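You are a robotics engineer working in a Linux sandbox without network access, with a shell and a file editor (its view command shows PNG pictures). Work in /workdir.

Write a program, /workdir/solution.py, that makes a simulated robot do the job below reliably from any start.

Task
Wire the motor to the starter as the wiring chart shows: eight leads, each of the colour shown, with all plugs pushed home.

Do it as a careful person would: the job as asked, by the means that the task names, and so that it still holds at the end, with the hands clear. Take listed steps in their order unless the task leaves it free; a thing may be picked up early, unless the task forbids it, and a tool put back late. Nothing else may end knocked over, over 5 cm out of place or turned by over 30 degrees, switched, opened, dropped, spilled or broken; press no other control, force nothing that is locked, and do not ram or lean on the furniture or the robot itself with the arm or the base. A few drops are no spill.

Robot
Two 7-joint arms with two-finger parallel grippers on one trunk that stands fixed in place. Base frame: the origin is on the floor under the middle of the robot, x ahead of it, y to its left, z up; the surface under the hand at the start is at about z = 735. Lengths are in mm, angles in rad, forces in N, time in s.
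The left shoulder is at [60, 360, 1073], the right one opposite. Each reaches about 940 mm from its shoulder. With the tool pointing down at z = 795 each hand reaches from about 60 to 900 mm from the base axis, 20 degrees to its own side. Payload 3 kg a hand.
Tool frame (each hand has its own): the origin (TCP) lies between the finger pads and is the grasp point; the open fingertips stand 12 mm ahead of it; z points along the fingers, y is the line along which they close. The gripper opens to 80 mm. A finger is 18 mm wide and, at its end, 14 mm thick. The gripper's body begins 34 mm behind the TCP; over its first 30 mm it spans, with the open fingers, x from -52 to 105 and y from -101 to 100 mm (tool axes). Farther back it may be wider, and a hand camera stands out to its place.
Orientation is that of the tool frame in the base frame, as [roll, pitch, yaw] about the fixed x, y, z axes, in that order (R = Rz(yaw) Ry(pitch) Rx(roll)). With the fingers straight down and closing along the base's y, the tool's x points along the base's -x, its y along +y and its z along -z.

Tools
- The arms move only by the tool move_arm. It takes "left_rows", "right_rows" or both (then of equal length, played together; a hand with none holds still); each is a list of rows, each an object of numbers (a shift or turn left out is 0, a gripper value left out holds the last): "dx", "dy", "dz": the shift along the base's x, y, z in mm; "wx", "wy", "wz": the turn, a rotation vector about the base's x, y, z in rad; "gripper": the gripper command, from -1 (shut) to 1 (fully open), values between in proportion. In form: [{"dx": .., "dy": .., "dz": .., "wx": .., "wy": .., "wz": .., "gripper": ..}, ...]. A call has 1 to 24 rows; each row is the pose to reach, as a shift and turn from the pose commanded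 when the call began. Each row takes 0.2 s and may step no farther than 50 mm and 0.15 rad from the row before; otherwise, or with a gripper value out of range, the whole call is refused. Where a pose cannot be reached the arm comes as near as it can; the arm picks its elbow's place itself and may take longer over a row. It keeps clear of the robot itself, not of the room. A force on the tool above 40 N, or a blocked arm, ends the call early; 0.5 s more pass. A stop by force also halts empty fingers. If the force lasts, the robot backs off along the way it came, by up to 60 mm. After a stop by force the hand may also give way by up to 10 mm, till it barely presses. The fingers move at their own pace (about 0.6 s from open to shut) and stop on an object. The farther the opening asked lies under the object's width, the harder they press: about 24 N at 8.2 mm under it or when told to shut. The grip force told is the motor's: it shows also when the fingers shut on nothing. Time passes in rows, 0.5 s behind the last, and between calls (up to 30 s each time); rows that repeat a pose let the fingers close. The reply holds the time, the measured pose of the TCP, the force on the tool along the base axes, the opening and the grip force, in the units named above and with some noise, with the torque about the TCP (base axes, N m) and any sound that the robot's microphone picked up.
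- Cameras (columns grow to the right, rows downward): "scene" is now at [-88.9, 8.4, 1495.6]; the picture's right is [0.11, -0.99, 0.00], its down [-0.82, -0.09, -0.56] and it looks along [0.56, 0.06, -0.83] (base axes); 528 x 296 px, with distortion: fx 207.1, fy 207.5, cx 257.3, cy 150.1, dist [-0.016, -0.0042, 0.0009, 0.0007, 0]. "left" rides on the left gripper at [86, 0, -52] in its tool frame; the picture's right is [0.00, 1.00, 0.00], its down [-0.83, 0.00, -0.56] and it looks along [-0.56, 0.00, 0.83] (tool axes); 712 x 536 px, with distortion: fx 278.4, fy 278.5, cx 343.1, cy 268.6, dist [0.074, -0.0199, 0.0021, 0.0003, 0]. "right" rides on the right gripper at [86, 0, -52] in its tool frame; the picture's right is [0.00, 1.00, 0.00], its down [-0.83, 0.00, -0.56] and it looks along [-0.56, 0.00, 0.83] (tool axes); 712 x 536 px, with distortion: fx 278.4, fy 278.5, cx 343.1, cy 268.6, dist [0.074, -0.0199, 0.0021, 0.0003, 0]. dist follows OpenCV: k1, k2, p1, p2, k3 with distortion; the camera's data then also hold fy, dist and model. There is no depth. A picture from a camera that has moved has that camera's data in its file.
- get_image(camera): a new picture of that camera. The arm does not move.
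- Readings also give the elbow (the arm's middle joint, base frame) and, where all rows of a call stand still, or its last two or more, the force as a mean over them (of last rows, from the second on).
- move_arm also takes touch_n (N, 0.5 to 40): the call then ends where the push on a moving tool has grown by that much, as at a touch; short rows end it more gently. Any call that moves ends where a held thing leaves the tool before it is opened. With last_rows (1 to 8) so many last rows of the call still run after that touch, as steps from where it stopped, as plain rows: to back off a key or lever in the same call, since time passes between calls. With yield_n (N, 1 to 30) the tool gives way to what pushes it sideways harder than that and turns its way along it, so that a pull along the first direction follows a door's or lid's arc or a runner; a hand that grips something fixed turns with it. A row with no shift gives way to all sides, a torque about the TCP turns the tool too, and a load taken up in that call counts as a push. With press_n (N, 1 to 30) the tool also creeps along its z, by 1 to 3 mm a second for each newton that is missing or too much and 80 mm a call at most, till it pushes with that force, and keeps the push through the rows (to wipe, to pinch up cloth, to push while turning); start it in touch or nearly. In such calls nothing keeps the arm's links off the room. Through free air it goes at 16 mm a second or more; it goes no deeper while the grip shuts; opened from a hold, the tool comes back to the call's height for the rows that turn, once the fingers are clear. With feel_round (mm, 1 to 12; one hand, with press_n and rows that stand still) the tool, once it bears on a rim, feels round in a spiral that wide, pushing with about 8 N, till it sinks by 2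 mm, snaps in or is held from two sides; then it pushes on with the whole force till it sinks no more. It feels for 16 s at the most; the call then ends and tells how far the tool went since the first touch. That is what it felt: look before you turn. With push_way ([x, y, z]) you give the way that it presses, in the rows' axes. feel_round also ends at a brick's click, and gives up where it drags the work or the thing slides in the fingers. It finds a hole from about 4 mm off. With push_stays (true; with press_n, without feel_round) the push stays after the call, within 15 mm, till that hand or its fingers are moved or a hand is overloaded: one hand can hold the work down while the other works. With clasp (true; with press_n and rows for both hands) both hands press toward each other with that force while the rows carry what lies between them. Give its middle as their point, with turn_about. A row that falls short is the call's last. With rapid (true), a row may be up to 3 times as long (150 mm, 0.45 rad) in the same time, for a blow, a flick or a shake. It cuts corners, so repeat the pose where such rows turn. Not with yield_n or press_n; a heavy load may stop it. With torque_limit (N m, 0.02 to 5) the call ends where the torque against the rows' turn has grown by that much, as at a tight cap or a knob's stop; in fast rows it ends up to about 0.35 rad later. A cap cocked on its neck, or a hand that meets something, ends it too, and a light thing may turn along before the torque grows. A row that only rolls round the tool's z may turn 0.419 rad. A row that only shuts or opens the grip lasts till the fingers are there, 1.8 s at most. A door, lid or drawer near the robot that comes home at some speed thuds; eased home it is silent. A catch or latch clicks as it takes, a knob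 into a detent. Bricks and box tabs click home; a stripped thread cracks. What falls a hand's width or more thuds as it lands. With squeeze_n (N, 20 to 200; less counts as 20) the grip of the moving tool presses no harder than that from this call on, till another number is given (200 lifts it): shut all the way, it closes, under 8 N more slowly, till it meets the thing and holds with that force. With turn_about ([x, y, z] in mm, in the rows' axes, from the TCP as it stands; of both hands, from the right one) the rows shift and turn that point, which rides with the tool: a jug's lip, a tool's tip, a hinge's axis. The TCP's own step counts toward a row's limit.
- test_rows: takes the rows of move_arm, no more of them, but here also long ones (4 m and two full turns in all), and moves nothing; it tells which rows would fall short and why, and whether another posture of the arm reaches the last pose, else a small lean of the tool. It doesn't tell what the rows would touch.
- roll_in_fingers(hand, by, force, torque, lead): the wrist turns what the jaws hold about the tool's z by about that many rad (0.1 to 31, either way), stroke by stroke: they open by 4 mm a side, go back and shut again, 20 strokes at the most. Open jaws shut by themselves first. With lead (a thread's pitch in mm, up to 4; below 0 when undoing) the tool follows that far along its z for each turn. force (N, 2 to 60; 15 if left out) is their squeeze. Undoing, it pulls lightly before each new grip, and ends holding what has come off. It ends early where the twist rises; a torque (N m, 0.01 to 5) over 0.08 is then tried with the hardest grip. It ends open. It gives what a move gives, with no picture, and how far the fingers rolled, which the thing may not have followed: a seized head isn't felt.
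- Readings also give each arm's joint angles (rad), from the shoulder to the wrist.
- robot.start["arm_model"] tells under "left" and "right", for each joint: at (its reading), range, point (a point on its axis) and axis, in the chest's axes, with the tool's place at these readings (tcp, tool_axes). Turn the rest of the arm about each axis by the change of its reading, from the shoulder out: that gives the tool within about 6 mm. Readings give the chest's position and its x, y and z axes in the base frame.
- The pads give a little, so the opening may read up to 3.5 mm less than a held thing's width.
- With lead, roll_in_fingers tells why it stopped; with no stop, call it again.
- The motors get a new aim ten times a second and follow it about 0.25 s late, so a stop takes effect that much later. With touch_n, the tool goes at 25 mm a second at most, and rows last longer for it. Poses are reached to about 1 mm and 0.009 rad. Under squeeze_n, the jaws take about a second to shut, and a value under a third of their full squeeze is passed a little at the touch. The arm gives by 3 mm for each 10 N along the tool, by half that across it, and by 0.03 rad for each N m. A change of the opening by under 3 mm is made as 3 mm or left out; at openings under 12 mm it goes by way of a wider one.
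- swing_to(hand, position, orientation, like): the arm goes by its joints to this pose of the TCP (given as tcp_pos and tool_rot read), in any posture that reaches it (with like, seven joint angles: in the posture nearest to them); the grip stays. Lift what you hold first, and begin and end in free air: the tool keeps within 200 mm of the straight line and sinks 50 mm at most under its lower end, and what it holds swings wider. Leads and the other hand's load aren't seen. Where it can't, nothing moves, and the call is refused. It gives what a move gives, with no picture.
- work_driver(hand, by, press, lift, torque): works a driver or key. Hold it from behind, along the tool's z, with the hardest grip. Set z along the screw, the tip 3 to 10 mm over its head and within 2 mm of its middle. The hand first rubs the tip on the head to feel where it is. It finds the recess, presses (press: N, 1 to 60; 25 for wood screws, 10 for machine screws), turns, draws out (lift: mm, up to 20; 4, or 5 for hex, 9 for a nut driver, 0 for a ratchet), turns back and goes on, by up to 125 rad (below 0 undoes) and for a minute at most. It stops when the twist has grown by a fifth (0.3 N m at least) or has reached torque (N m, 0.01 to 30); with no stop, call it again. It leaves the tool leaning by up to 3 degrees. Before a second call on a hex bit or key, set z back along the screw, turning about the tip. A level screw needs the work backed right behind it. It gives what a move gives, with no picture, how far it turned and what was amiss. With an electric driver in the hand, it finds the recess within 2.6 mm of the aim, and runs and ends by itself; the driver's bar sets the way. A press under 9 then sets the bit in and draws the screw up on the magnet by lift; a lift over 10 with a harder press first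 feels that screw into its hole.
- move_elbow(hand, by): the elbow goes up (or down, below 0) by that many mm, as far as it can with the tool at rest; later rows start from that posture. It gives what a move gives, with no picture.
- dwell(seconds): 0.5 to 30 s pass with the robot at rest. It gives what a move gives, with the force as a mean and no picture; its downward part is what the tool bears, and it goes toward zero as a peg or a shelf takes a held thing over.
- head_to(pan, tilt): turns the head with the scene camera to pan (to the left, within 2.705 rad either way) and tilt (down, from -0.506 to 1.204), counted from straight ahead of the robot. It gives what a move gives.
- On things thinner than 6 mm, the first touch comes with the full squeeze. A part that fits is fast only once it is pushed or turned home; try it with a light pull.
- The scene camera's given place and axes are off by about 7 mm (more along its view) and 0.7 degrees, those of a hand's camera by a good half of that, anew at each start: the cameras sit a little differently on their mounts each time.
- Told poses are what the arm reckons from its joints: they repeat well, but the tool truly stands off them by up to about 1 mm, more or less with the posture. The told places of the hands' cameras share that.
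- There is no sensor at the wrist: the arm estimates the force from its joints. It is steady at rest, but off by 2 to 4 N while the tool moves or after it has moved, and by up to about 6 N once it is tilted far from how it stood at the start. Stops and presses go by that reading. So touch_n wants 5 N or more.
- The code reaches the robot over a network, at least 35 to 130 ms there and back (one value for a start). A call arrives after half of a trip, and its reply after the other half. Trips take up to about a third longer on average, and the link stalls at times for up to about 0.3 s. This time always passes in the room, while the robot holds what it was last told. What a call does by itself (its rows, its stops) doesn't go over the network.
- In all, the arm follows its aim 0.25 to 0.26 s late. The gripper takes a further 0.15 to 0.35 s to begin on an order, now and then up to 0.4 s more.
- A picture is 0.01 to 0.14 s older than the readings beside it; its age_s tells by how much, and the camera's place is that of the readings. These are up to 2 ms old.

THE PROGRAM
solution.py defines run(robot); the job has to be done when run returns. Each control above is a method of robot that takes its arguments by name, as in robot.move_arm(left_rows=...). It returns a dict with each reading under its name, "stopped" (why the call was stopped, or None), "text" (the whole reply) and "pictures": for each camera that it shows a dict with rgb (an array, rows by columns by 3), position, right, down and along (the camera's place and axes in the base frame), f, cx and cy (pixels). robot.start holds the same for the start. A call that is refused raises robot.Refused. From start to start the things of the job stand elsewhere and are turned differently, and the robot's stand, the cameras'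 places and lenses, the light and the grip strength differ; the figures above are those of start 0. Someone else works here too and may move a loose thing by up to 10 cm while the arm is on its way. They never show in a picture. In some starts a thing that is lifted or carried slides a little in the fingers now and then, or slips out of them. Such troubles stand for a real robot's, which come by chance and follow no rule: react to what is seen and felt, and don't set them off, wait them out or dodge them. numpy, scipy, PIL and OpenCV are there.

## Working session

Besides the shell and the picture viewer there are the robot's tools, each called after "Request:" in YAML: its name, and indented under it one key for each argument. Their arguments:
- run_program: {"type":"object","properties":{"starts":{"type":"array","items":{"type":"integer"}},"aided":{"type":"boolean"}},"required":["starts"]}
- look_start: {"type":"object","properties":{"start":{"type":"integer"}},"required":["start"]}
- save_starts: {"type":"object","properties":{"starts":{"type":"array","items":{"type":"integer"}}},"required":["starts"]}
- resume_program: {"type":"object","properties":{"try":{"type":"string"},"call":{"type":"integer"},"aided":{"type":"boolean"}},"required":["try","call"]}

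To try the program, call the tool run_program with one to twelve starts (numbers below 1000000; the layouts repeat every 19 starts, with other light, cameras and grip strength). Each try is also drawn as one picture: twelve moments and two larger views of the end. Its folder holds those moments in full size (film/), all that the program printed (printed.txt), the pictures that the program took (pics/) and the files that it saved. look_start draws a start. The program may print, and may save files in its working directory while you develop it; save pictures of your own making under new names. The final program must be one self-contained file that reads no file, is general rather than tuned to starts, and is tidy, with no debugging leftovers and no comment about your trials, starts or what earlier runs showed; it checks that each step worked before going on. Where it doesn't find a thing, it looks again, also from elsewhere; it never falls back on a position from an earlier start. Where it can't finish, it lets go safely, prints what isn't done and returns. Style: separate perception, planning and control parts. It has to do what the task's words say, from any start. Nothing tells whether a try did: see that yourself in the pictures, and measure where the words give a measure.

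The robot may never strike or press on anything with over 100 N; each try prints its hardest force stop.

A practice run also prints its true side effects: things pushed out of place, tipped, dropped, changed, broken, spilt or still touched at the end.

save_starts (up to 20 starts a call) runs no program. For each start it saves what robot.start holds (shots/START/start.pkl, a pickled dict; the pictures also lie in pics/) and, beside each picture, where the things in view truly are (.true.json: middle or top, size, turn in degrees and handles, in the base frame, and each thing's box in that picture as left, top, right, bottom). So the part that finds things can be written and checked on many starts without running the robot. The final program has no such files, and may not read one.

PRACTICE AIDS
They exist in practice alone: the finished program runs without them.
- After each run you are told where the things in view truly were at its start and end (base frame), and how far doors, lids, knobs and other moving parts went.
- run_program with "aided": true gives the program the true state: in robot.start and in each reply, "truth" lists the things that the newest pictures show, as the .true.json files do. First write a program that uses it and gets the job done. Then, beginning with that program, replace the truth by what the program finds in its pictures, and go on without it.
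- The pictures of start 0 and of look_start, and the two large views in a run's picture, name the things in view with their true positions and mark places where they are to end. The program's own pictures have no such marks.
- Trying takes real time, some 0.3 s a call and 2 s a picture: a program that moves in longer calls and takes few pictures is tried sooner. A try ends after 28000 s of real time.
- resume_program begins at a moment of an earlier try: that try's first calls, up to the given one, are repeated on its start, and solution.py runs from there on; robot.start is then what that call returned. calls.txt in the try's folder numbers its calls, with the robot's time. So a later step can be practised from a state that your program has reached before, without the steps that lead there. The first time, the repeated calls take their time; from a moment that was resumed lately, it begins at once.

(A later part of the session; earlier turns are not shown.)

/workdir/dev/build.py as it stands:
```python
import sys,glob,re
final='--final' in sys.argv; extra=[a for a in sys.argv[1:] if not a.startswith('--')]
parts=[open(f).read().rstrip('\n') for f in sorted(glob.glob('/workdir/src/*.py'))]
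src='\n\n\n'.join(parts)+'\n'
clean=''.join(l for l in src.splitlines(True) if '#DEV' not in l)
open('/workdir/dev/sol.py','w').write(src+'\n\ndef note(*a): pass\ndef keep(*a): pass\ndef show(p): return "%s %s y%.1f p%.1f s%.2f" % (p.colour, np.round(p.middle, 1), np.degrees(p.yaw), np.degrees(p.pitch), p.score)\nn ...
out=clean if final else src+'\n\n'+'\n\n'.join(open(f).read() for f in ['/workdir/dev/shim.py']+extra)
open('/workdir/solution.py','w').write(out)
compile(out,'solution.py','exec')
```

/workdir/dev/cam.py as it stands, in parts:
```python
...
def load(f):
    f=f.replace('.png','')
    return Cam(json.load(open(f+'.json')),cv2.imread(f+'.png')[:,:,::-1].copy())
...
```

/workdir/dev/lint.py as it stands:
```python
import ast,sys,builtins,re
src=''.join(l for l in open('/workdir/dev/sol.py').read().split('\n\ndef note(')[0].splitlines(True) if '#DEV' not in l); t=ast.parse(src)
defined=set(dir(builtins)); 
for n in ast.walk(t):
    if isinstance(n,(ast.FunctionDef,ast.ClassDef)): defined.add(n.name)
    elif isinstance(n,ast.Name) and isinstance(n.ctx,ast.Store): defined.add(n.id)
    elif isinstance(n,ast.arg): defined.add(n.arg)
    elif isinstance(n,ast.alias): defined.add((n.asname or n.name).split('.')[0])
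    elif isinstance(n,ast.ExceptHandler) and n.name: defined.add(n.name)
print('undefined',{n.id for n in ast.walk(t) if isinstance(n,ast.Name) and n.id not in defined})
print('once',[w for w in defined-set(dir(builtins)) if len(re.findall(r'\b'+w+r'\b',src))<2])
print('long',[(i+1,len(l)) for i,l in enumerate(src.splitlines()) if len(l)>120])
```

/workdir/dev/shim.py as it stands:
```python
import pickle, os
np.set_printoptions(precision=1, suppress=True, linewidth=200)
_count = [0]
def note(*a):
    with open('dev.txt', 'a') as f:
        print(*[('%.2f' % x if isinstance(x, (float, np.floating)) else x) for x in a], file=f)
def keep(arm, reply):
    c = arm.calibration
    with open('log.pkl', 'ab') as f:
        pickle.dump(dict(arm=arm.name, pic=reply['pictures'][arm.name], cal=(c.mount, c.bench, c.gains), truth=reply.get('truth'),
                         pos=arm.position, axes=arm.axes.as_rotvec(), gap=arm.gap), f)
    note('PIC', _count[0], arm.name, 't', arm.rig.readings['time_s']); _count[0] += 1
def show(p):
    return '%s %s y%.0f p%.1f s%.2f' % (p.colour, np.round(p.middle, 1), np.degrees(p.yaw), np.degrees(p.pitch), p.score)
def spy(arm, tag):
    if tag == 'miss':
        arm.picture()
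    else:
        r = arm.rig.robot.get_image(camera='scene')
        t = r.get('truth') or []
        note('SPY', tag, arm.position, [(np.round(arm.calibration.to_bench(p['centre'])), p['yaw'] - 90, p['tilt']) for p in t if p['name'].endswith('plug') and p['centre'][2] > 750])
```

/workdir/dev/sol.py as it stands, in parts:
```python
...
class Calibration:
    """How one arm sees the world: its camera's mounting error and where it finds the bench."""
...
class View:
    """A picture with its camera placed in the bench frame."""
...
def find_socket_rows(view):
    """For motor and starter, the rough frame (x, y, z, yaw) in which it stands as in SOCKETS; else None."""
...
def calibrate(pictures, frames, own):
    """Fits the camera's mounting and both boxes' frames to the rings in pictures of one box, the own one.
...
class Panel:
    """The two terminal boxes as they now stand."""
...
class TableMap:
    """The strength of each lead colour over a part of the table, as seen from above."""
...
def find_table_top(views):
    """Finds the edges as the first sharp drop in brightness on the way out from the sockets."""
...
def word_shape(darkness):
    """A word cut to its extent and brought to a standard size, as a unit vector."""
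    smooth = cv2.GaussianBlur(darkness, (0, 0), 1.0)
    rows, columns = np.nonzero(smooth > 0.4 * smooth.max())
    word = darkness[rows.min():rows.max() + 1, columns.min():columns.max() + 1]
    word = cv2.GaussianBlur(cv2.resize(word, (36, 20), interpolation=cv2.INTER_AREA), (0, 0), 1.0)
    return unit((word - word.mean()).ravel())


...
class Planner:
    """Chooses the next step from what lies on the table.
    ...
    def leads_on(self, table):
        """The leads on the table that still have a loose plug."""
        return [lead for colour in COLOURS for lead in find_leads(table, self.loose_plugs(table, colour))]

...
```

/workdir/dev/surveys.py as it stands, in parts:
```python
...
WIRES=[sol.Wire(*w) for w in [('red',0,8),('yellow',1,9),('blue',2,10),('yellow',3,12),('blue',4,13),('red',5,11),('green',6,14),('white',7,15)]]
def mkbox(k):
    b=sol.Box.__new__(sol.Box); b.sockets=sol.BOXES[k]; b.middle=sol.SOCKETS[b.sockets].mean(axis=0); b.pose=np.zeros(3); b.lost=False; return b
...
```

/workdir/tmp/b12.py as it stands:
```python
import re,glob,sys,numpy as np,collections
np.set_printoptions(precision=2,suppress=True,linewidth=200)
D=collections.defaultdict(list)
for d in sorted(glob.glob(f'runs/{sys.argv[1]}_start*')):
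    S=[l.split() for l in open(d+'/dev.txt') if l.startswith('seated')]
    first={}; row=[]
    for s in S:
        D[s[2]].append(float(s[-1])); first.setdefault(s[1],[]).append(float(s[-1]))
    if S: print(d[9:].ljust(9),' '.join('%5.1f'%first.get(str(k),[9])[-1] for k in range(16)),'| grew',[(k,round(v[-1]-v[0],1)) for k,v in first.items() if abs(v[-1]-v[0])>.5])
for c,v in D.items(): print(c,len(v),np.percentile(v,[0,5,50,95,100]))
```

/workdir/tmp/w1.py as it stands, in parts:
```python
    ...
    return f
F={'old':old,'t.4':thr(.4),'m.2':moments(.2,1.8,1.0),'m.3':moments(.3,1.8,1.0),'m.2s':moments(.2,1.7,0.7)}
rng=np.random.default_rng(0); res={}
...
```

Request:
run_program:
  starts: [200,201,202,203,204,205,206,207,208,209]
  aided: true

```text
start 200: the program ran to its end; ended at 104 s after 90 calls; force stops 0; side effects: none; picture: runs/037_start200/film.png
truly, at the start (base frame, mm): red patch lead middle [356.0, 400.0, 738.0]; red plug middle [482.0, 393.0, 741.0], turned 71.0 degrees; red plug middle [433.0, 305.0, 741.0], turned 58.0 degrees; yellow patch lead middle [334.0, -214.0, 737.0]; yellow plug middle [453.0, -224.0, 741.0], turned 68.0 degrees; yellow plug middle [425.0, -290.0, 741.0], turned 68.0 degrees; blue patch lead middle [413.0, 310.0, 738.0]; blue plug middle [527.0, 347.0, 741.0], turned 91.0 degrees; blue plug middle [527.0, 275.0, 741.0], turned 90.0 degrees; yellow patch lead middle [382.0, 195.0, 738.0]; yellow plug middle [494.0, 237.0, 741.0], turned 93.0 degrees; yellow plug middle [498.0, 165.0, 741.0], turned 93.0 degrees; blue patch lead middle [346.0, -68.0, 738.0]; blue plug middle [435.0, 14.0, 741.0], turned 115.0 degrees; blue plug middle [463.0, -52.0, 741.0], turned 117.0 degrees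; red patch lead middle [397.0, -115.0, 738.0]
truly, at the end (base frame, mm): red patch lead middle [356.0, 400.0, 738.0]; red plug middle [482.0, 393.0, 741.0], turned 71.0 degrees; red plug middle [433.0, 305.0, 741.0], turned 58.0 degrees; yellow patch lead middle [334.0, -214.0, 737.0]; yellow plug middle [453.0, -224.0, 741.0], turned 68.0 degrees; yellow plug middle [425.0, -290.0, 741.0], turned 68.0 degrees; blue patch lead middle [413.0, 310.0, 738.0]; blue plug middle [527.0, 347.0, 741.0], turned 91.0 degrees; blue plug middle [527.0, 275.0, 741.0], turned 90.0 degrees; yellow patch lead middle [382.0, 195.0, 738.0]; yellow plug middle [494.0, 237.0, 741.0], turned 93.0 degrees; yellow plug middle [498.0, 165.0, 741.0], turned 93.0 degrees; blue patch lead middle [346.0, -68.0, 738.0]; blue plug middle [435.0, 14.0, 741.0], turned 115.0 degrees; blue plug middle [463.0, -52.0, 741.0], turned 117.0 degrees; red patch lead middle [397.0, -115.0, 738.0]

start 201: the program ran to its end; ended at 114 s after 94 calls; force stops 0; side effects: none; picture: runs/037_start201/film.png
truly, at the start (base frame, mm): red patch lead middle [489.0, 382.0, 738.0]; red plug middle [607.0, 360.0, 741.0], turned 61.0 degrees; red plug middle [572.0, 296.0, 741.0], turned 61.0 degrees; yellow patch lead middle [435.0, -320.0, 737.0]; yellow plug middle [553.0, -303.0, 741.0], turned 81.0 degrees; yellow plug middle [541.0, -374.0, 741.0], turned 81.0 degrees; blue patch lead middle [490.0, 246.0, 738.0]; blue plug middle [609.0, 250.0, 741.0], turned 75.0 degrees; blue plug middle [590.0, 181.0, 741.0], turned 75.0 degrees; yellow patch lead middle [484.0, 111.0, 738.0]; yellow plug middle [600.0, 141.0, 741.0], turned 87.0 degrees; yellow plug middle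 [596.0, 69.0, 741.0], turned 87.0 degrees; blue patch lead middle [410.0, -66.0, 737.0]; blue plug middle [528.0, -41.0, 741.0], turned 91.0 degrees; blue plug middle [518.0, -108.0, 741.0], turned 83.0 degrees; red patch lead middle [503.0, -223.0, 738.0]
truly, at the end (base frame, mm): red patch lead middle [489.0, 382.0, 738.0]; red plug middle [607.0, 360.0, 741.0], turned 61.0 degrees; red plug middle [572.0, 296.0, 741.0], turned 61.0 degrees; yellow patch lead middle [435.0, -320.0, 737.0]; yellow plug middle [553.0, -303.0, 741.0], turned 81.0 degrees; yellow plug middle [541.0, -374.0, 741.0], turned 81.0 degrees; blue patch lead middle [490.0, 246.0, 738.0]; blue plug middle [609.0, 250.0, 741.0], turned 75.0 degrees; blue plug middle [590.0, 181.0, 741.0], turned 75.0 degrees; yellow patch lead middle [484.0, 111.0, 738.0]; yellow plug middle [600.0, 141.0, 741.0], turned 87.0 degrees; yellow plug middle [596.0, 69.0, 741.0], turned 87.0 degrees; blue patch lead middle [410.0, -66.0, 737.0]; blue plug middle [528.0, -41.0, 741.0], turned 91.0 degrees; blue plug middle [518.0, -108.0, 741.0], turned 83.0 degrees; red patch lead middle [503.0, -223.0, 738.0]

start 202: the program ran to its end; ended at 116 s after 94 calls; force stops 0; side effects: none; picture: runs/037_start202/film.png
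truly, at the start (base frame, mm): red patch lead middle [561.0, 376.0, 738.0]; red plug middle [678.0, 408.0, 741.0], turned 88.0 degrees; red plug middle [672.0, 335.0, 741.0], turned 91.0 degrees; yellow patch lead middle [487.0, -356.0, 737.0]; yellow plug middle [568.0, -268.0, 741.0], turned 120.0 degrees; yellow plug middle [604.0, -330.0, 741.0], turned 120.0 degrees; blue patch lead middle [547.0, 247.0, 738.0]; blue plug middle [659.0, 286.0, 741.0], turned 92.0 degrees; blue plug middle [662.0, 214.0, 741.0], turned 92.0 degrees; yellow patch lead middle [451.0, 195.0, 735.0]; yellow plug middle [558.0, 248.0, 741.0], turned 99.0 degrees; yellow plug middle [569.0, 178.0, 741.0], turned 99.0 degrees; blue patch lead middle [476.0, -48.0, 737.0]; blue plug middle [594.0, -32.0, 741.0], turned 80.0 degrees; blue plug middle [582.0, -102.0, 741.0], turned 80.0 degrees; red patch lead middle [533.0, -190.0, 738.0]
truly, at the end (base frame, mm): red patch lead middle [561.0, 376.0, 738.0]; red plug middle [678.0, 408.0, 741.0], turned 88.0 degrees; red plug middle [672.0, 335.0, 741.0], turned 91.0 degrees; yellow patch lead middle [487.0, -356.0, 737.0]; yellow plug middle [568.0, -268.0, 741.0], turned 120.0 degrees; yellow plug middle [604.0, -330.0, 741.0], turned 120.0 degrees; blue patch lead middle [547.0, 247.0, 738.0]; blue plug middle [659.0, 286.0, 741.0], turned 92.0 degrees; blue plug middle [662.0, 214.0, 741.0], turned 92.0 degrees; yellow patch lead middle [451.0, 195.0, 735.0]; yellow plug middle [558.0, 248.0, 741.0], turned 99.0 degrees; yellow plug middle [569.0, 178.0, 741.0], turned 99.0 degrees; blue patch lead middle [476.0, -48.0, 737.0]; blue plug middle [594.0, -32.0, 741.0], turned 80.0 degrees; blue plug middle [582.0, -102.0, 741.0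], turned 80.0 degrees; red patch lead middle [533.0, -190.0, 738.0]

start 203: the program ran to its end; ended at 120 s after 94 calls; force stops 0; side effects: none; picture: runs/037_start203/film.png
truly, at the start (base frame, mm): red patch lead middle [490.0, 485.0, 738.0]; red plug middle [608.0, 463.0, 741.0], turned 61.0 degrees; red plug middle [573.0, 400.0, 741.0], turned 61.0 degrees; yellow patch lead middle [508.0, -292.0, 738.0]; yellow plug middle [623.0, -258.0, 741.0], turned 89.0 degrees; yellow plug middle [622.0, -330.0, 741.0], turned 89.0 degrees; blue patch lead middle [501.0, 314.0, 738.0]; blue plug middle [614.0, 352.0, 741.0], turned 91.0 degrees; blue plug middle [616.0, 280.0, 741.0], turned 91.0 degrees; yellow patch lead middle [413.0, 278.0, 737.0]; yellow plug middle [529.0, 306.0, 741.0], turned 87.0 degrees; yellow plug middle [524.0, 235.0, 741.0], turned 86.0 degrees; blue patch lead middle [506.0, 15.0, 738.0]; blue plug middle [625.0, 7.0, 741.0], turned 69.0 degrees; blue plug middle [599.0, -60.0, 741.0], turned 69.0 degrees; red patch lead middle [460.0, -122.0, 738.0]
truly, at the end (base frame, mm): red patch lead middle [490.0, 485.0, 738.0]; red plug middle [608.0, 463.0, 741.0], turned 61.0 degrees; red plug middle [573.0, 400.0, 741.0], turned 61.0 degrees; yellow patch lead middle [508.0, -292.0, 738.0]; yellow plug middle [623.0, -258.0, 741.0], turned 89.0 degrees; yellow plug middle [622.0, -330.0, 741.0], turned 89.0 degrees; blue patch lead middle [501.0, 314.0, 738.0]; blue plug middle [614.0, 352.0, 741.0], turned 91.0 degrees; blue plug middle [616.0, 280.0, 741.0], turned 91.0 degrees; yellow patch lead middle [413.0, 278.0, 737.0]; yellow plug middle [529.0, 306.0, 741.0], turned 87.0 degrees; yellow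 plug middle [524.0, 235.0, 741.0], turned 86.0 degrees; blue patch lead middle [506.0, 15.0, 738.0]; blue plug middle [625.0, 7.0, 741.0], turned 69.0 degrees; blue plug middle [599.0, -60.0, 741.0], turned 69.0 degrees; red patch lead middle [460.0, -122.0, 738.0]

start 204: the program ran to its end; ended at 104 s after 90 calls; force stops 0; side effects: none; picture: runs/037_start204/film.png
truly, at the start (base frame, mm): red patch lead middle [364.0, 404.0, 738.0]; red plug middle [484.0, 393.0, 741.0], turned 68.0 degrees; red plug middle [455.0, 326.0, 741.0], turned 66.0 degrees; yellow patch lead middle [355.0, -278.0, 737.0]; yellow plug middle [462.0, -226.0, 741.0], turned 98.0 degrees; yellow plug middle [473.0, -297.0, 741.0], turned 98.0 degrees; blue patch lead middle [414.0, 311.0, 738.0]; blue plug middle [527.0, 347.0, 741.0], turned 90.0 degrees; blue plug middle [527.0, 275.0, 741.0], turned 90.0 degrees; yellow patch lead middle [385.0, 177.0, 738.0]; yellow plug middle [497.0, 223.0, 741.0], turned 96.0 degrees; yellow plug middle [501.0, 151.0, 741.0], turned 92.0 degrees; blue patch lead middle [291.0, -11.0, 734.0]; blue plug middle [408.0, 12.0, 741.0], turned 84.0 degrees; blue plug middle [400.0, -60.0, 741.0], turned 84.0 degrees; red patch lead middle [339.0, -158.0, 737.0]
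truly, at the end (base frame, mm): red patch lead middle [364.0, 404.0, 738.0]; red plug middle [484.0, 393.0, 741.0], turned 68.0 degrees; red plug middle [455.0, 326.0, 741.0], turned 66.0 degrees; yellow patch lead middle [355.0, -278.0, 737.0]; yellow plug middle [462.0, -226.0, 741.0], turned 98.0 degrees; yellow plug middle [473.0, -297.0, 741.0], turned 98.0 degrees; blue patch lead middle [414.0, 311.0, 738.0]; blue plug middle [527.0, 347.0, 741.0], turned 90.0 degrees; blue plug middle [527.0, 275.0, 741.0], turned 90.0 degrees; yellow patch lead middle [385.0, 177.0, 738.0]; yellow plug middle [497.0, 223.0, 741.0], turned 96.0 degrees; yellow plug middle [501.0, 151.0, 741.0], turned 92.0 degrees; blue patch lead middle [291.0, -11.0, 734.0]; blue plug middle [408.0, 12.0, 741.0], turned 84.0 degrees; blue plug middle [400.0, -60.0, 741.0], turned 84.0 degrees; red patch lead middle [339.0, -158.0, 737.0]

start 205: the program ran to its end; ended at 117 s after 94 calls; force stops 0; side effects: none; picture: runs/037_start205/film.png
truly, at the start (base frame, mm): red patch lead middle [468.0, 301.0, 738.0]; red plug middle [569.0, 364.0, 741.0], turned 104.0 degrees; red plug middle [587.0, 294.0, 741.0], turned 104.0 degrees; yellow patch lead middle [479.0, -315.0, 738.0]; yellow plug middle [599.0, -331.0, 741.0], turned 63.0 degrees; yellow plug middle [566.0, -395.0, 741.0], turned 63.0 degrees; blue patch lead middle [495.0, 199.0, 738.0]; blue plug middle [607.0, 239.0, 741.0], turned 92.0 degrees; blue plug middle [610.0, 167.0, 741.0], turned 92.0 degrees; yellow patch lead middle [510.0, 102.0, 738.0]; yellow plug middle [626.0, 131.0, 741.0], turned 86.0 degrees; yellow plug middle [622.0, 59.0, 741.0], turned 86.0 degrees; blue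 patch lead middle [455.0, -181.0, 738.0]; blue plug middle [533.0, -100.0, 741.0], turned 112.0 degrees; blue plug middle [582.0, -165.0, 741.0], turned 113.0 degrees; red patch lead middle [417.0, -206.0, 737.0]
truly, at the end (base frame, mm): red patch lead middle [468.0, 301.0, 738.0]; red plug middle [569.0, 364.0, 741.0], turned 104.0 degrees; red plug middle [587.0, 294.0, 741.0], turned 104.0 degrees; yellow patch lead middle [479.0, -315.0, 738.0]; yellow plug middle [599.0, -331.0, 741.0], turned 63.0 degrees; yellow plug middle [566.0, -395.0, 741.0], turned 63.0 degrees; blue patch lead middle [495.0, 199.0, 738.0]; blue plug middle [607.0, 239.0, 741.0], turned 92.0 degrees; blue plug middle [610.0, 167.0, 741.0], turned 92.0 degrees; yellow patch lead middle [510.0, 102.0, 738.0]; yellow plug middle [626.0, 131.0, 741.0], turned 86.0 degrees; yellow plug middle [622.0, 59.0, 741.0], turned 86.0 degrees; blue patch lead middle [455.0, -181.0, 738.0]; blue plug middle [533.0, -100.0, 741.0], turned 112.0 degrees; blue plug middle [582.0, -165.0, 741.0], turned 113.0 degrees; red patch lead middle [417.0, -206.0, 737.0]

start 206: the program ran to its end; ended at 120 s after 94 calls; force stops 0; side effects: none; picture: runs/037_start206/film.png
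truly, at the start (base frame, mm): red patch lead middle [435.0, 384.0, 738.0]; red plug middle [550.0, 417.0, 741.0], turned 88.0 degrees; red plug middle [548.0, 345.0, 741.0], turned 88.0 degrees; yellow patch lead middle [352.0, -361.0, 735.0]; yellow plug middle [447.0, -290.0, 741.0], turned 109.0 degrees; yellow plug middle [470.0, -357.0, 741.0], turned 109.0 degrees; blue patch lead middle [422.0, 247.0, 738.0]; blue plug middle [526.0, 306.0, 741.0], turned 102.0 degrees; blue plug middle [541.0, 236.0, 741.0], turned 102.0 degrees; yellow patch lead middle [430.0, 139.0, 738.0]; yellow plug middle [530.0, 191.0, 741.0], turned 99.0 degrees; yellow plug middle [554.0, 124.0, 741.0], turned 94.0 degrees; blue patch lead middle [401.0, -91.0, 737.0]; blue plug middle [512.0, -47.0, 741.0], turned 94.0 degrees; blue plug middle [517.0, -119.0, 741.0], turned 94.0 degrees; red patch lead middle [372.0, -177.0, 737.0]
truly, at the end (base frame, mm): red patch lead middle [435.0, 384.0, 738.0]; red plug middle [550.0, 417.0, 741.0], turned 88.0 degrees; red plug middle [548.0, 345.0, 741.0], turned 88.0 degrees; yellow patch lead middle [352.0, -361.0, 735.0]; yellow plug middle [447.0, -290.0, 741.0], turned 109.0 degrees; yellow plug middle [470.0, -357.0, 741.0], turned 109.0 degrees; blue patch lead middle [422.0, 247.0, 738.0]; blue plug middle [526.0, 306.0, 741.0], turned 102.0 degrees; blue plug middle [541.0, 236.0, 741.0], turned 102.0 degrees; yellow patch lead middle [430.0, 139.0, 738.0]; yellow plug middle [530.0, 191.0, 741.0], turned 99.0 degrees; yellow plug middle [554.0, 124.0, 741.0], turned 94.0 degrees; blue patch lead middle [401.0, -91.0, 737.0]; blue plug middle [512.0, -47.0, 741.0], turned 94.0 degrees; blue plug middle [517.0, -119.0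, 741.0], turned 94.0 degrees; red patch lead middle [372.0, -177.0, 737.0]

start 207: the program ran to its end; ended at 119 s after 94 calls; force stops 0; side effects: none; picture: runs/037_start207/film.png
truly, at the start (base frame, mm): red patch lead middle [454.0, 317.0, 738.0]; red plug middle [574.0, 316.0, 741.0], turned 72.0 degrees; red plug middle [552.0, 247.0, 741.0], turned 72.0 degrees; yellow patch lead middle [446.0, -471.0, 738.0]; yellow plug middle [520.0, -377.0, 741.0], turned 124.0 degrees; yellow plug middle [560.0, -437.0, 741.0], turned 124.0 degrees; blue patch lead middle [431.0, 164.0, 738.0]; blue plug middle [545.0, 197.0, 741.0], turned 88.0 degrees; blue plug middle [543.0, 125.0, 741.0], turned 88.0 degrees; yellow patch lead middle [445.0, 59.0, 738.0]; yellow plug middle [563.0, 81.0, 741.0], turned 83.0 degrees; yellow plug middle [554.0, 9.0, 741.0], turned 83.0 degrees; blue patch lead middle [437.0, -188.0, 738.0]; blue plug middle [545.0, -137.0, 741.0], turned 98.0 degrees; blue plug middle [555.0, -208.0, 741.0], turned 98.0 degrees; red patch lead middle [420.0, -279.0, 738.0]
truly, at the end (base frame, mm): red patch lead middle [454.0, 317.0, 738.0]; red plug middle [574.0, 316.0, 741.0], turned 72.0 degrees; red plug middle [552.0, 247.0, 741.0], turned 72.0 degrees; yellow patch lead middle [446.0, -471.0, 738.0]; yellow plug middle [520.0, -377.0, 741.0], turned 124.0 degrees; yellow plug middle [560.0, -437.0, 741.0], turned 124.0 degrees; blue patch lead middle [431.0, 164.0, 738.0]; blue plug middle [545.0, 197.0, 741.0], turned 88.0 degrees; blue plug middle [543.0, 125.0, 741.0], turned 88.0 degrees; yellow patch lead middle [445.0, 59.0, 738.0]; yellow plug middle [563.0, 81.0, 741.0], turned 83.0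 degrees; yellow plug middle [554.0, 9.0, 741.0], turned 83.0 degrees; blue patch lead middle [437.0, -188.0, 738.0]; blue plug middle [545.0, -137.0, 741.0], turned 98.0 degrees; blue plug middle [555.0, -208.0, 741.0], turned 98.0 degrees; red patch lead middle [420.0, -279.0, 738.0]

start 208: the program ran to its end; ended at 116 s after 94 calls; force stops 0; side effects: none; picture: runs/037_start208/film.png
truly, at the start (base frame, mm): red patch lead middle [465.0, 352.0, 738.0]; red plug middle [582.0, 372.0, 741.0], turned 83.0 degrees; red plug middle [573.0, 301.0, 741.0], turned 83.0 degrees; yellow patch lead middle [467.0, -284.0, 738.0]; yellow plug middle [581.0, -250.0, 741.0], turned 89.0 degrees; yellow plug middle [580.0, -322.0, 741.0], turned 89.0 degrees; blue patch lead middle [461.0, 189.0, 738.0]; blue plug middle [580.0, 242.0, 741.0], turned 105.0 degrees; blue plug middle [568.0, 162.0, 741.0], turned 94.0 degrees; yellow patch lead middle [448.0, 94.0, 737.0]; yellow plug middle [556.0, 120.0, 741.0], turned 83.0 degrees; yellow plug middle [567.0, 51.0, 741.0], turned 83.0 degrees; blue patch lead middle [429.0, -69.0, 739.0]; blue plug middle [548.0, -85.0, 741.0], turned 63.0 degrees; blue plug middle [514.0, -154.0, 741.0], turned 64.0 degrees; red patch lead middle [465.0, -150.0, 738.0]
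truly, at the end (base frame, mm): red patch lead middle [465.0, 352.0, 738.0]; red plug middle [582.0, 372.0, 741.0], turned 83.0 degrees; red plug middle [573.0, 301.0, 741.0], turned 83.0 degrees; yellow patch lead middle [467.0, -284.0, 738.0]; yellow plug middle [581.0, -250.0, 741.0], turned 89.0 degrees; yellow plug middle [580.0, -322.0, 741.0], turned 89.0 degrees; blue patch lead middle [461.0, 189.0, 738.0]; blue plug middle [580.0, 242.0, 741.0], turned 105.0 degrees; blue plug middle [568.0, 162.0, 741.0], turned 94.0 degrees; yellow patch lead middle [448.0, 94.0, 737.0]; yellow plug middle [556.0, 120.0, 741.0], turned 83.0 degrees; yellow plug middle [567.0, 51.0, 741.0], turned 83.0 degrees; blue patch lead middle [429.0, -69.0, 739.0]; blue plug middle [548.0, -85.0, 741.0], turned 63.0 degrees; blue plug middle [514.0, -154.0, 741.0], turned 64.0 degrees; red patch lead middle [465.0, -150.0, 738.0]

start 209: the program ran to its end; ended at 97 s after 84 calls; force stops 0; side effects: none; picture: runs/037_start209/film.png
truly, at the start (base frame, mm): red patch lead middle [355.0, 338.0, 739.0]; red plug middle [467.0, 382.0, 741.0], turned 94.0 degrees; red plug middle [471.0, 310.0, 741.0], turned 94.0 degrees; yellow patch lead middle [289.0, -204.0, 733.0]; yellow plug middle [395.0, -148.0, 741.0], turned 100.0 degrees; yellow plug middle [407.0, -219.0, 741.0], turned 100.0 degrees; blue patch lead middle [392.0, 290.0, 738.0]; blue plug middle [498.0, 344.0, 741.0], turned 99.0 degrees; blue plug middle [510.0, 273.0, 741.0], turned 99.0 degrees; yellow patch lead middle [374.0, 180.0, 738.0]; yellow plug middle [484.0, 227.0, 741.0], turned 96.0 degrees; yellow plug middle [491.0, 156.0, 741.0], turned 96.0 degrees; blue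 patch lead middle [323.0, -6.0, 737.0]; blue plug middle [410.0, 78.0, 741.0], turned 116.0 degrees; blue plug middle [440.0, 12.0, 741.0], turned 116.0 degrees; red patch lead middle [401.0, -122.0, 738.0]
truly, at the end (base frame, mm): red patch lead middle [355.0, 338.0, 739.0]; red plug middle [467.0, 382.0, 741.0], turned 94.0 degrees; red plug middle [471.0, 310.0, 741.0], turned 94.0 degrees; yellow patch lead middle [289.0, -204.0, 733.0]; yellow plug middle [395.0, -148.0, 741.0], turned 100.0 degrees; yellow plug middle [407.0, -219.0, 741.0], turned 100.0 degrees; blue patch lead middle [392.0, 290.0, 738.0]; blue plug middle [498.0, 344.0, 741.0], turned 99.0 degrees; blue plug middle [510.0, 273.0, 741.0], turned 99.0 degrees; yellow patch lead middle [374.0, 180.0, 738.0]; yellow plug middle [484.0, 227.0, 741.0], turned 96.0 degrees; yellow plug middle [491.0, 156.0, 741.0], turned 96.0 degrees; blue patch lead middle [323.0, -6.0, 737.0]; blue plug middle [410.0, 78.0, 741.0], turned 116.0 degrees; blue plug middle [440.0, 12.0, 741.0], turned 116.0 degrees; red patch lead middle [401.0, -122.0, 738.0]
```

```bash
cd /workdir && sed -i "s/^F={'old':old,'t.4':thr(.4)/F={'t.55':thr(.55),'t.4':old,'t.33':thr(.33)/" tmp/w1.py && python3 tmp/w1.py 2>&1 | tail -25; grep -h -c "chart None" runs/037_*/dev.txt | tr '\n' ' '
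```

```text
(0, 't.55') 21 [0.51, 0.61, 0.96] [0.12, 0.22, 0.3]
(0, 't.4') 21 [0.95, 0.96, 0.97] [0.27, 0.28, 0.39]
(0, 't.33') 21 [0.94, 0.94, 0.96] [0.28, 0.28, 0.36]
(0, 'm.2') 21 [0.88, 0.88, 0.94] [0.24, 0.24, 0.32]
(0, 'm.3') 21 [0.81, 0.82, 0.93] [0.24, 0.24, 0.29]
(0, 'm.2s') 21 [0.84, 0.86, 0.92] [0.28, 0.28, 0.35]
(0.6, 't.55') 21 [0.49, 0.5, 0.92] [0.12, 0.14, 0.29]
(0.6, 't.4') 21 [0.92, 0.94, 0.96] [0.27, 0.28, 0.37]
(0.6, 't.33') 21 [0.94, 0.94, 0.96] [0.24, 0.28, 0.35]
(0.6, 'm.2') 21 [0.85, 0.86, 0.93] [0.24, 0.24, 0.29]
(0.6, 'm.3') 21 [0.76, 0.79, 0.91] [0.21, 0.22, 0.28]
(0.6, 'm.2s') 21 [0.81, 0.84, 0.91] [0.27, 0.28, 0.33]
(1.0, 't.55') 21 [0.2, 0.27, 0.71] [0.11, 0.12, 0.26]
(1.0, 't.4') 21 [0.86, 0.87, 0.93] [0.26, 0.27, 0.3]
(1.0, 't.33') 21 [0.9, 0.91, 0.94] [0.24, 0.26, 0.3]
(1.0, 'm.2') 21 [0.79, 0.79, 0.91] [0.18, 0.2, 0.25]
(1.0, 'm.3') 21 [0.66, 0.68, 0.85] [0.12, 0.16, 0.25]
(1.0, 'm.2s') 21 [0.74, 0.76, 0.89] [0.2, 0.2, 0.3]
0 0 0 0 0 0 0 0 0 0 
```

```bash
cd /workdir && sed -i 's/smooth > 0.4 \* smooth.max()/smooth > 0.35 * smooth.max()/' src/30_chart.py && python3 dev/build.py && cat > tmp/w2.py <<'E'
import sys,glob,re; sys.path.insert(0,'/workdir/dev')
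import sol,numpy as np,cv2,logs
from surveys import mkbox,WIRES
rng=np.random.default_rng(0)
def deg(e,s,n):
    p=dict(e['pic']); im=p['rgb'].astype(np.float32)
    if s: im=cv2.GaussianBlur(im,(0,0),s)
    im+=rng.normal(0,n,im.shape)
    p['rgb']=im.clip(0,255).astype(np.uint8); return p
for d in sys.argv[1:]:
    L=logs.load(d); out=[]
    for own,o in ((0,0),(1,9)):
        ref=None
        for s,n in ((0,0),(0.7,2),(0,5)):
            fr=sol.find_socket_rows(sol.View(deg(L[o],s,n),sol.Calibration()))
            if not fr: out.append('norow'); continue
            c=sol.calibrate([deg(e,s,n) for e in L[o+1:o+9]],np.array(fr)+735*np.append(sol.Z,0),own)
            if not c: out.append('nocal'); continue
            ref=ref or c; out.append('%.2f'%np.abs(c.bench[:3]-ref.bench[:3]).max())
    lead=[]
    for s,n in ((0,0),(0.7,2),(0,5)):
        views=[sol.View(deg(e,s,n),sol.Calibration(*e['cal'])) for e in L[-4:]]
        panel=sol.Panel(mkbox(0),mkbox(1)); top=sol.find_table_top(views)
        p=sol.Planner(WIRES,[],panel,top); t=sol.TableMap(views,panel,(-400,0),(-660,660)); ls=p.leads_on(t)
        lead.append((len(ls),sum(len(l.plugs) for l in ls),round(float(min(q.score for l in ls for q in l.plugs)),2),round(top.front),round(top.left),round(top.right)))
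    print(d[-3:],*out,*lead)
E
python3 tmp/w2.py 037_start20{0,1,2,3,4} > tmp/w2a.txt 2>&1 & python3 tmp/w2.py 037_start20{5,6,7,8,9} > tmp/w2b.txt 2>&1; wait; cat tmp/w2a.txt tmp/w2b.txt | cut -c1-200
```

```text
200 0.00 0.02 0.00 0.00 0.04 0.00 (8, 16, 1.0, -272, 618, -618) (8, 16, 0.96, -272, 618, -618) (8, 16, 0.98, -272, 618, -618)
201 0.00 0.03 0.01 0.00 0.02 0.00 (9, 16, 1.08, -276, 612, -622) (9, 16, 1.05, -276, 612, -622) (9, 16, 1.09, -276, 612, -622)
202 0.00 0.03 0.01 0.00 0.04 0.00 (9, 16, 1.13, -272, 616, -618) (9, 16, 1.11, -272, 616, -618) (9, 16, 1.13, -272, 616, -618)
203 0.00 0.04 0.00 0.00 0.02 0.00 (9, 16, 0.86, -271, 616, -616) (9, 16, 0.84, -271, 616, -616) (9, 16, 0.85, -271, 616, -616)
204 0.00 0.02 0.01 0.00 0.03 0.00 (9, 16, 1.03, -271, 616, -616) (9, 16, 1.0, -271, 616, -618) (9, 16, 1.05, -271, 616, -616)
205 0.00 0.02 0.00 0.00 0.03 0.00 (9, 16, 1.07, -271, 616, -616) (9, 16, 1.05, -271, 616, -616) (9, 16, 1.07, -271, 616, -616)
206 0.00 0.04 0.01 0.00 0.02 0.01 (10, 16, 0.88, -271, 616, -618) (10, 16, 0.86, -271, 616, -618) (10, 16, 0.88, -271, 616, -618)
207 0.00 0.04 0.01 0.00 0.03 0.01 (8, 16, 1.03, -271, 616, -616) (8, 16, 0.99, -271, 616, -616) (8, 16, 1.03, -271, 616, -616)
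208 0.00 0.03 0.01 0.00 0.04 0.01 (8, 16, 1.13, -271, 616, -616) (8, 16, 1.11, -271, 616, -616) (8, 16, 1.12, -271, 616, -616)
209 0.00 0.03 0.01 0.00 0.02 0.01 (9, 16, 1.12, -272, 616, -618) (9, 16, 1.08, -272, 616, -618) (9, 16, 1.12, -272, 616, -618)
```

```bash
cd /workdir && python3 dev/build.py && python3 dev/lint.py
```

```text
undefined set()
once []
long []
```

Request:
run_program:
  starts: [100,110]
  aided: true

```text
start 100: the program ran to its end; ended at 1290 s after 991 calls; force stops 0; side effects: none; picture: runs/038_start100/film.png
truly, at the start (base frame, mm): red patch lead middle [453.0, 351.0, 739.0]; red plug middle [555.0, 410.0, 741.0], turned 105.0 degrees; red plug middle [571.0, 353.0, 741.0], turned 106.0 degrees; yellow patch lead middle [451.0, -337.0, 738.0]; yellow plug middle [560.0, -287.0, 741.0], turned 97.0 degrees; yellow plug middle [569.0, -359.0, 741.0], turned 97.0 degrees; blue patch lead middle [436.0, 273.0, 739.0]; blue plug middle [548.0, 289.0, 741.0], turned 78.0 degrees; blue plug middle [550.0, 232.0, 741.0], turned 87.0 degrees; yellow patch lead middle [432.0, 133.0, 738.0]; yellow plug middle [546.0, 169.0, 741.0], turned 90.0 degrees; yellow plug middle [546.0, 97.0, 741.0], turned 90.0 degrees; blue patch lead middle [386.0, -32.0, 739.0]; blue plug middle [503.0, -51.0, 741.0], turned 60.0 degrees; blue plug middle [470.0, -119.0, 741.0], turned 65.0 degrees; red patch lead middle [465.0, -115.0, 738.0]
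truly, at the end (base frame, mm): red patch lead middle [520.0, 198.0, 754.0]; red plug middle [611.0, 69.0, 769.0], turned -91.0 degrees; yellow patch lead middle [525.0, 88.0, 759.0]; yellow plug middle [610.0, 232.0, 769.0], turned 91.0 degrees; yellow plug middle [610.0, -51.0, 769.0], turned 89.0 degrees; blue patch lead middle [528.0, 61.0, 749.0]; blue plug middle [610.0, 202.0, 769.0], turned 91.0 degrees; blue plug middle [610.0, -81.0, 769.0], turned 89.0 degrees; yellow patch lead middle [519.0, 165.0, 751.0]; yellow plug middle [611.0, 39.0, 769.0], turned 89.0 degrees; blue patch lead middle [517.0, 135.0, 758.0]; blue plug middle [610.0, 9.0, 769.0], turned 89.0 degrees; red patch lead middle [513.0, 77.0, 750.0]; red plug middle [610.0, 172.0, 769.0], turned 90.0 degrees; red plug middle [610.0, -21.0, 769.0], turned 90.0 degrees; green patch lead middle [517.0, 17.0, 754.0]
Trying again: the fingers missed a green plug.
All eight leads are wired as the chart shows, with all plugs home.

start 110: the program ran to its end; ended at 1109 s after 877 calls; force stops 0; side effects: none; picture: runs/038_start110/film.png
truly, at the start (base frame, mm): red patch lead middle [468.0, 301.0, 738.0]; red plug middle [569.0, 364.0, 741.0], turned 104.0 degrees; red plug middle [587.0, 294.0, 741.0], turned 104.0 degrees; yellow patch lead middle [479.0, -315.0, 738.0]; yellow plug middle [599.0, -331.0, 741.0], turned 63.0 degrees; yellow plug middle [566.0, -395.0, 741.0], turned 63.0 degrees; blue patch lead middle [495.0, 199.0, 738.0]; blue plug middle [607.0, 239.0, 741.0], turned 92.0 degrees; blue plug middle [610.0, 167.0, 741.0], turned 92.0 degrees; yellow patch lead middle [510.0, 102.0, 738.0]; yellow plug middle [626.0, 131.0, 741.0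], turned 86.0 degrees; yellow plug middle [622.0, 59.0, 741.0], turned 86.0 degrees; blue patch lead middle [455.0, -181.0, 738.0]; blue plug middle [533.0, -100.0, 741.0], turned 112.0 degrees; blue plug middle [582.0, -165.0, 741.0], turned 113.0 degrees; red patch lead middle [417.0, -206.0, 737.0]
truly, at the end (base frame, mm): red patch lead middle [569.0, 144.0, 751.0]; red plug middle [662.0, 19.0, 769.0], turned 89.0 degrees; yellow patch lead middle [577.0, 39.0, 753.0]; yellow plug middle [660.0, 182.0, 769.0], turned 91.0 degrees; yellow plug middle [661.0, -101.0, 769.0], turned 89.0 degrees; blue patch lead middle [569.0, 87.0, 749.0]; blue plug middle [660.0, 212.0, 769.0], turned 91.0 degrees; blue plug middle [661.0, -41.0, 769.0], turned 89.0 degrees; yellow patch lead middle [569.0, 117.0, 751.0]; yellow plug middle [662.0, -11.0, 769.0], turned 89.0 degrees; blue patch lead middle [578.0, 10.0, 753.0]; blue plug middle [660.0, -131.0, 769.0], turned -91.0 degrees; blue plug middle [660.0, 152.0, 769.0], turned -90.0 degrees; red patch lead middle [557.0, 24.0, 752.0]; red plug middle [660.0, 122.0, 769.0], turned 90.0 degrees; red plug middle [661.0, -71.0, 769.0], turned 89.0 degrees
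All eight leads are wired as the chart shows, with all plugs home.
```

```bash
cd /workdir && for s in 100 110; do grep -E "^(close|held|shut|MISHAP|down)" runs/038_start$s/dev.txt | awk '/^close/{f=($NF!="0.00")} f||/MISHAP/' | cut -c1-130; done; grep -B12 MISHAP runs/038_start100/dev.txt | grep -vE "^move" | cut -c1-150; python3 tmp/b12.py 038 | head -2
```

```text
close yellow [-77.9  78.9   6. ] y-0 p-0.0 s0.61 crowd 0.00 back 3.00 lean -0.00
down 0.00 [ 0.8 -0.1  0.7]
shut 10.50 25.70
close red [ -46.3 -167.4    6. ] y-3 p-0.0 s0.73 crowd 0.00 back 3.00 lean 0.14
down 0.00 [-0.1 -0.1 -0.6]
shut 10.70 25.90
close white [-57.1 -99.2   6. ] y13 p-0.0 s0.99 crowd 0.00 back 3.00 lean -0.00
down 0.00 [ 0.3 -0.2 -0.1]
shut 10.50 26.30
held white [ 2.7  0.  -8.3] y0 p-0.2 s0.99 | firm white [ 2.6  1.3 -8.7] y-0 p0.6 s1.11
close red [ -81.3 -332.6    7. ] y-2 p-7.2 s0.72 crowd 0.00 back 3.00 lean -0.16
down 0.00 [ 0.  -0.6 -0.3]
shut 10.90 26.00
held red [ 3.1  0.  -7.5] y0 p2.1 s0.72 | firm red [ 3.4  1.3 -7.4] y0 p1.8 s1.01
close blue [-149.7 -138.7    6. ] y-77 p-0.0 s0.73 crowd 0.00 back 3.00 lean -0.00
down 0.00 [-0.1  0.2 -0.2]
shut 11.10 25.90
held blue [ 3.4  0.  -8.2] y0 p-0.2 s0.73 | firm blue [ 4.   1.1 -7.9] y-0 p-0.3 s0.98
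close green [-69.9 456.    6. ] y-27 p-0.0 s0.68 crowd 0.00 back 3.00 lean -0.00
down 0.00 [ 0.1  0.  -0. ]
shut 13.80 25.80
MISHAP the fingers missed a green plug
close yellow [-81.7 570.6   6. ] y-1 p-0.0 s0.61 crowd 0.00 back 3.00 lean -0.00
down 0.00 [-0.1  0.7 -0.6]
shut 10.90 25.80
held yellow [ 3.4  0.  -7.7] y0 p0.5 s0.61 | firm yellow [ 2.3 -0.4 -7.4] y-0 p-6.3 s1.02
close yellow [-195.2  -45.8    6. ] y-92 p-0.0 s0.67 crowd 0.00 back 3.00 lean -0.00
down 0.00 [ 0.2 -0.3 -0.5]
shut 10.70 26.40
held yellow [ 2.6  0.  -7.9] y0 p0.2 s0.67 | firm yellow [ 2.  -0.3 -8. ] y-0 p0.5 s1.04
close red [-48.3 414.6   6. ] y-1 p0.0 s0.72 crowd 0.00 back 3.00 lean 0.14
down 0.00 [-0.2  0.4 -0.6]
shut 10.90 26.00
held red [ 2.7  0.  -8.8] y0 p-8.1 s0.72 | firm red [ 2.8 -0.6 -8.6] y-0 p-8.2 s0.95
close blue [ -82.1 -565.3    6.9] y1 p-3.6 s0.74 crowd 0.00 back 3.00 lean -0.08
down 0.00 [-0.5  0.3 -0.1]
shut 10.70 26.20
held blue [ 2.7  0.  -7.5] y0 p1.2 s0.74 | firm blue [ 3.1  1.7 -7.2] y0 p0.9 s1.02
close yellow [-48.   89.7   6. ] y-4 p-0.0 s0.63 crowd 0.00 back 3.00 lean 0.14
down 0.00 [0.1 0.1 0. ]
shut 10.50 37.70
close blue [-223.6  -83.     6. ] y-101 p-0.0 s0.76 crowd 0.00 back 3.00 lean -0.00
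down 0.00 [ 0.4  0.5 -0.4]
shut 10.50 37.90
held blue [ 3.8  0.  -8.1] y0 p-0.0 s0.76 | firm blue [ 3.9  0.8 -7.9] y0 p0.2 s0.99
close red [-191.7  223.4    6. ] y91 p-0.0 s0.76 crowd 0.00 back 3.00 lean -0.00
down 0.00 [-0.1  0.2 -0.4]
shut 10.50 38.30
held red [ 2.8  0.  -7.9] y0 p0.3 s0.76 | firm red [ 2.4  0.4 -8.5] y0 p-0.1 s1.01
close yellow [-81.9 565.8   7.7] y0 p-7.5 s0.66 crowd 0.00 back 3.00 lean -0.17
down 0.00 [0.3 0.3 0.4]
shut 10.70 37.90
held yellow [ 2.8  0.  -7.9] y0 p1.9 s0.66 | firm yellow [ 2.6  0.5 -8. ] y0 p2.1 s1.06
close red [-164.8 -321.     6. ] y-22 p-0.0 s0.71 crowd 0.00 back 3.00 lean -0.00
down 0.00 [0.3 0.1 0.1]
shut 10.50 38.50
close blue [-120.4 -156.     6. ] y63 p-0.0 s0.77 crowd 0.00 back 3.00 lean -0.00
down 0.00 [ 0.2 -0.  -0.6]
shut 10.50 38.20
held blue [ 3.1  0.  -7.5] y0 p0.1 s0.77 | firm blue [ 2.5  0.6 -7.6] y-0 p0.1 s0.98
close blue [-170.3   69.1    6. ] y80 p-0.0 s0.75 crowd 0.12 back 3.00 lean -0.00
down 0.00 [-0.3  0.2  0.4]
shut 10.50 37.90
held blue [  2.8   0.  -11.5] y0 p0.3 s0.75 | firm blue [  2.4   0.5 -11.6] y0 p0.7 s0.99
close yellow [-107.7 -433.4    6. ] y-27 p-0.0 s0.69 crowd 0.00 back 3.00 lean -0.00
down 0.00 [ 0.1  0.  -0. ]
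shut 10.50 38.10
held yellow [ 2.8  0.  -8.2] y0 p-0.0 s0.69 | firm yellow [ 2.8  0.8 -8.1] y-0 p-0.1 s1.03
close yellow [-210.5  103.     6. ] y94 p-0.0 s0.68 crowd 0.00 back 3.00 lean -0.00
down 0.00 [ 0.3 -0.3 -0.1]
shut 10.50 37.50
held yellow [ 3.2  0.  -8.2] y0 p-0.1 s0.68 | firm yellow [ 2.4  0.5 -8.9] y-0 p-0.5 s1.03
close red [ -81.1 -535.6    6.1] y2 p-4.4 s0.78 crowd 0.00 back 3.00 lean -0.10
down 0.00 [0.2 0.4 0.1]
shut 10.50 38.10
held red [ 2.8  0.  -8.7] y0 p1.2 s0.78 | firm red [  3.8   0.9 -10. ] y-0 p5.4 s0.98
PIC 99 left t 630.70
PIC 100 left t 632.80
close green [-69.9 456.    6. ] y-27 p-0.0 s0.68 crowd 0.00 back 3.00 lean -0.00
down 0.00 [ 0.1  0.  -0. ]
shut 13.80 25.80
MISHAP the fingers missed a green plug
start100   -0.1  -0.2   0.1  -0.1   0.4   0.1   0.2   0.2   0.2   0.1   0.3  -0.1  -0.0   0.2   0.3   0.3 | grew [('6', -1.7)]
start110   -0.1  -0.2  -0.0  -0.3   0.1  -0.1  -0.1  -0.2   0.1   0.2   0.1  -0.1   0.0   0.2  -0.1  -0.4 | grew []
```

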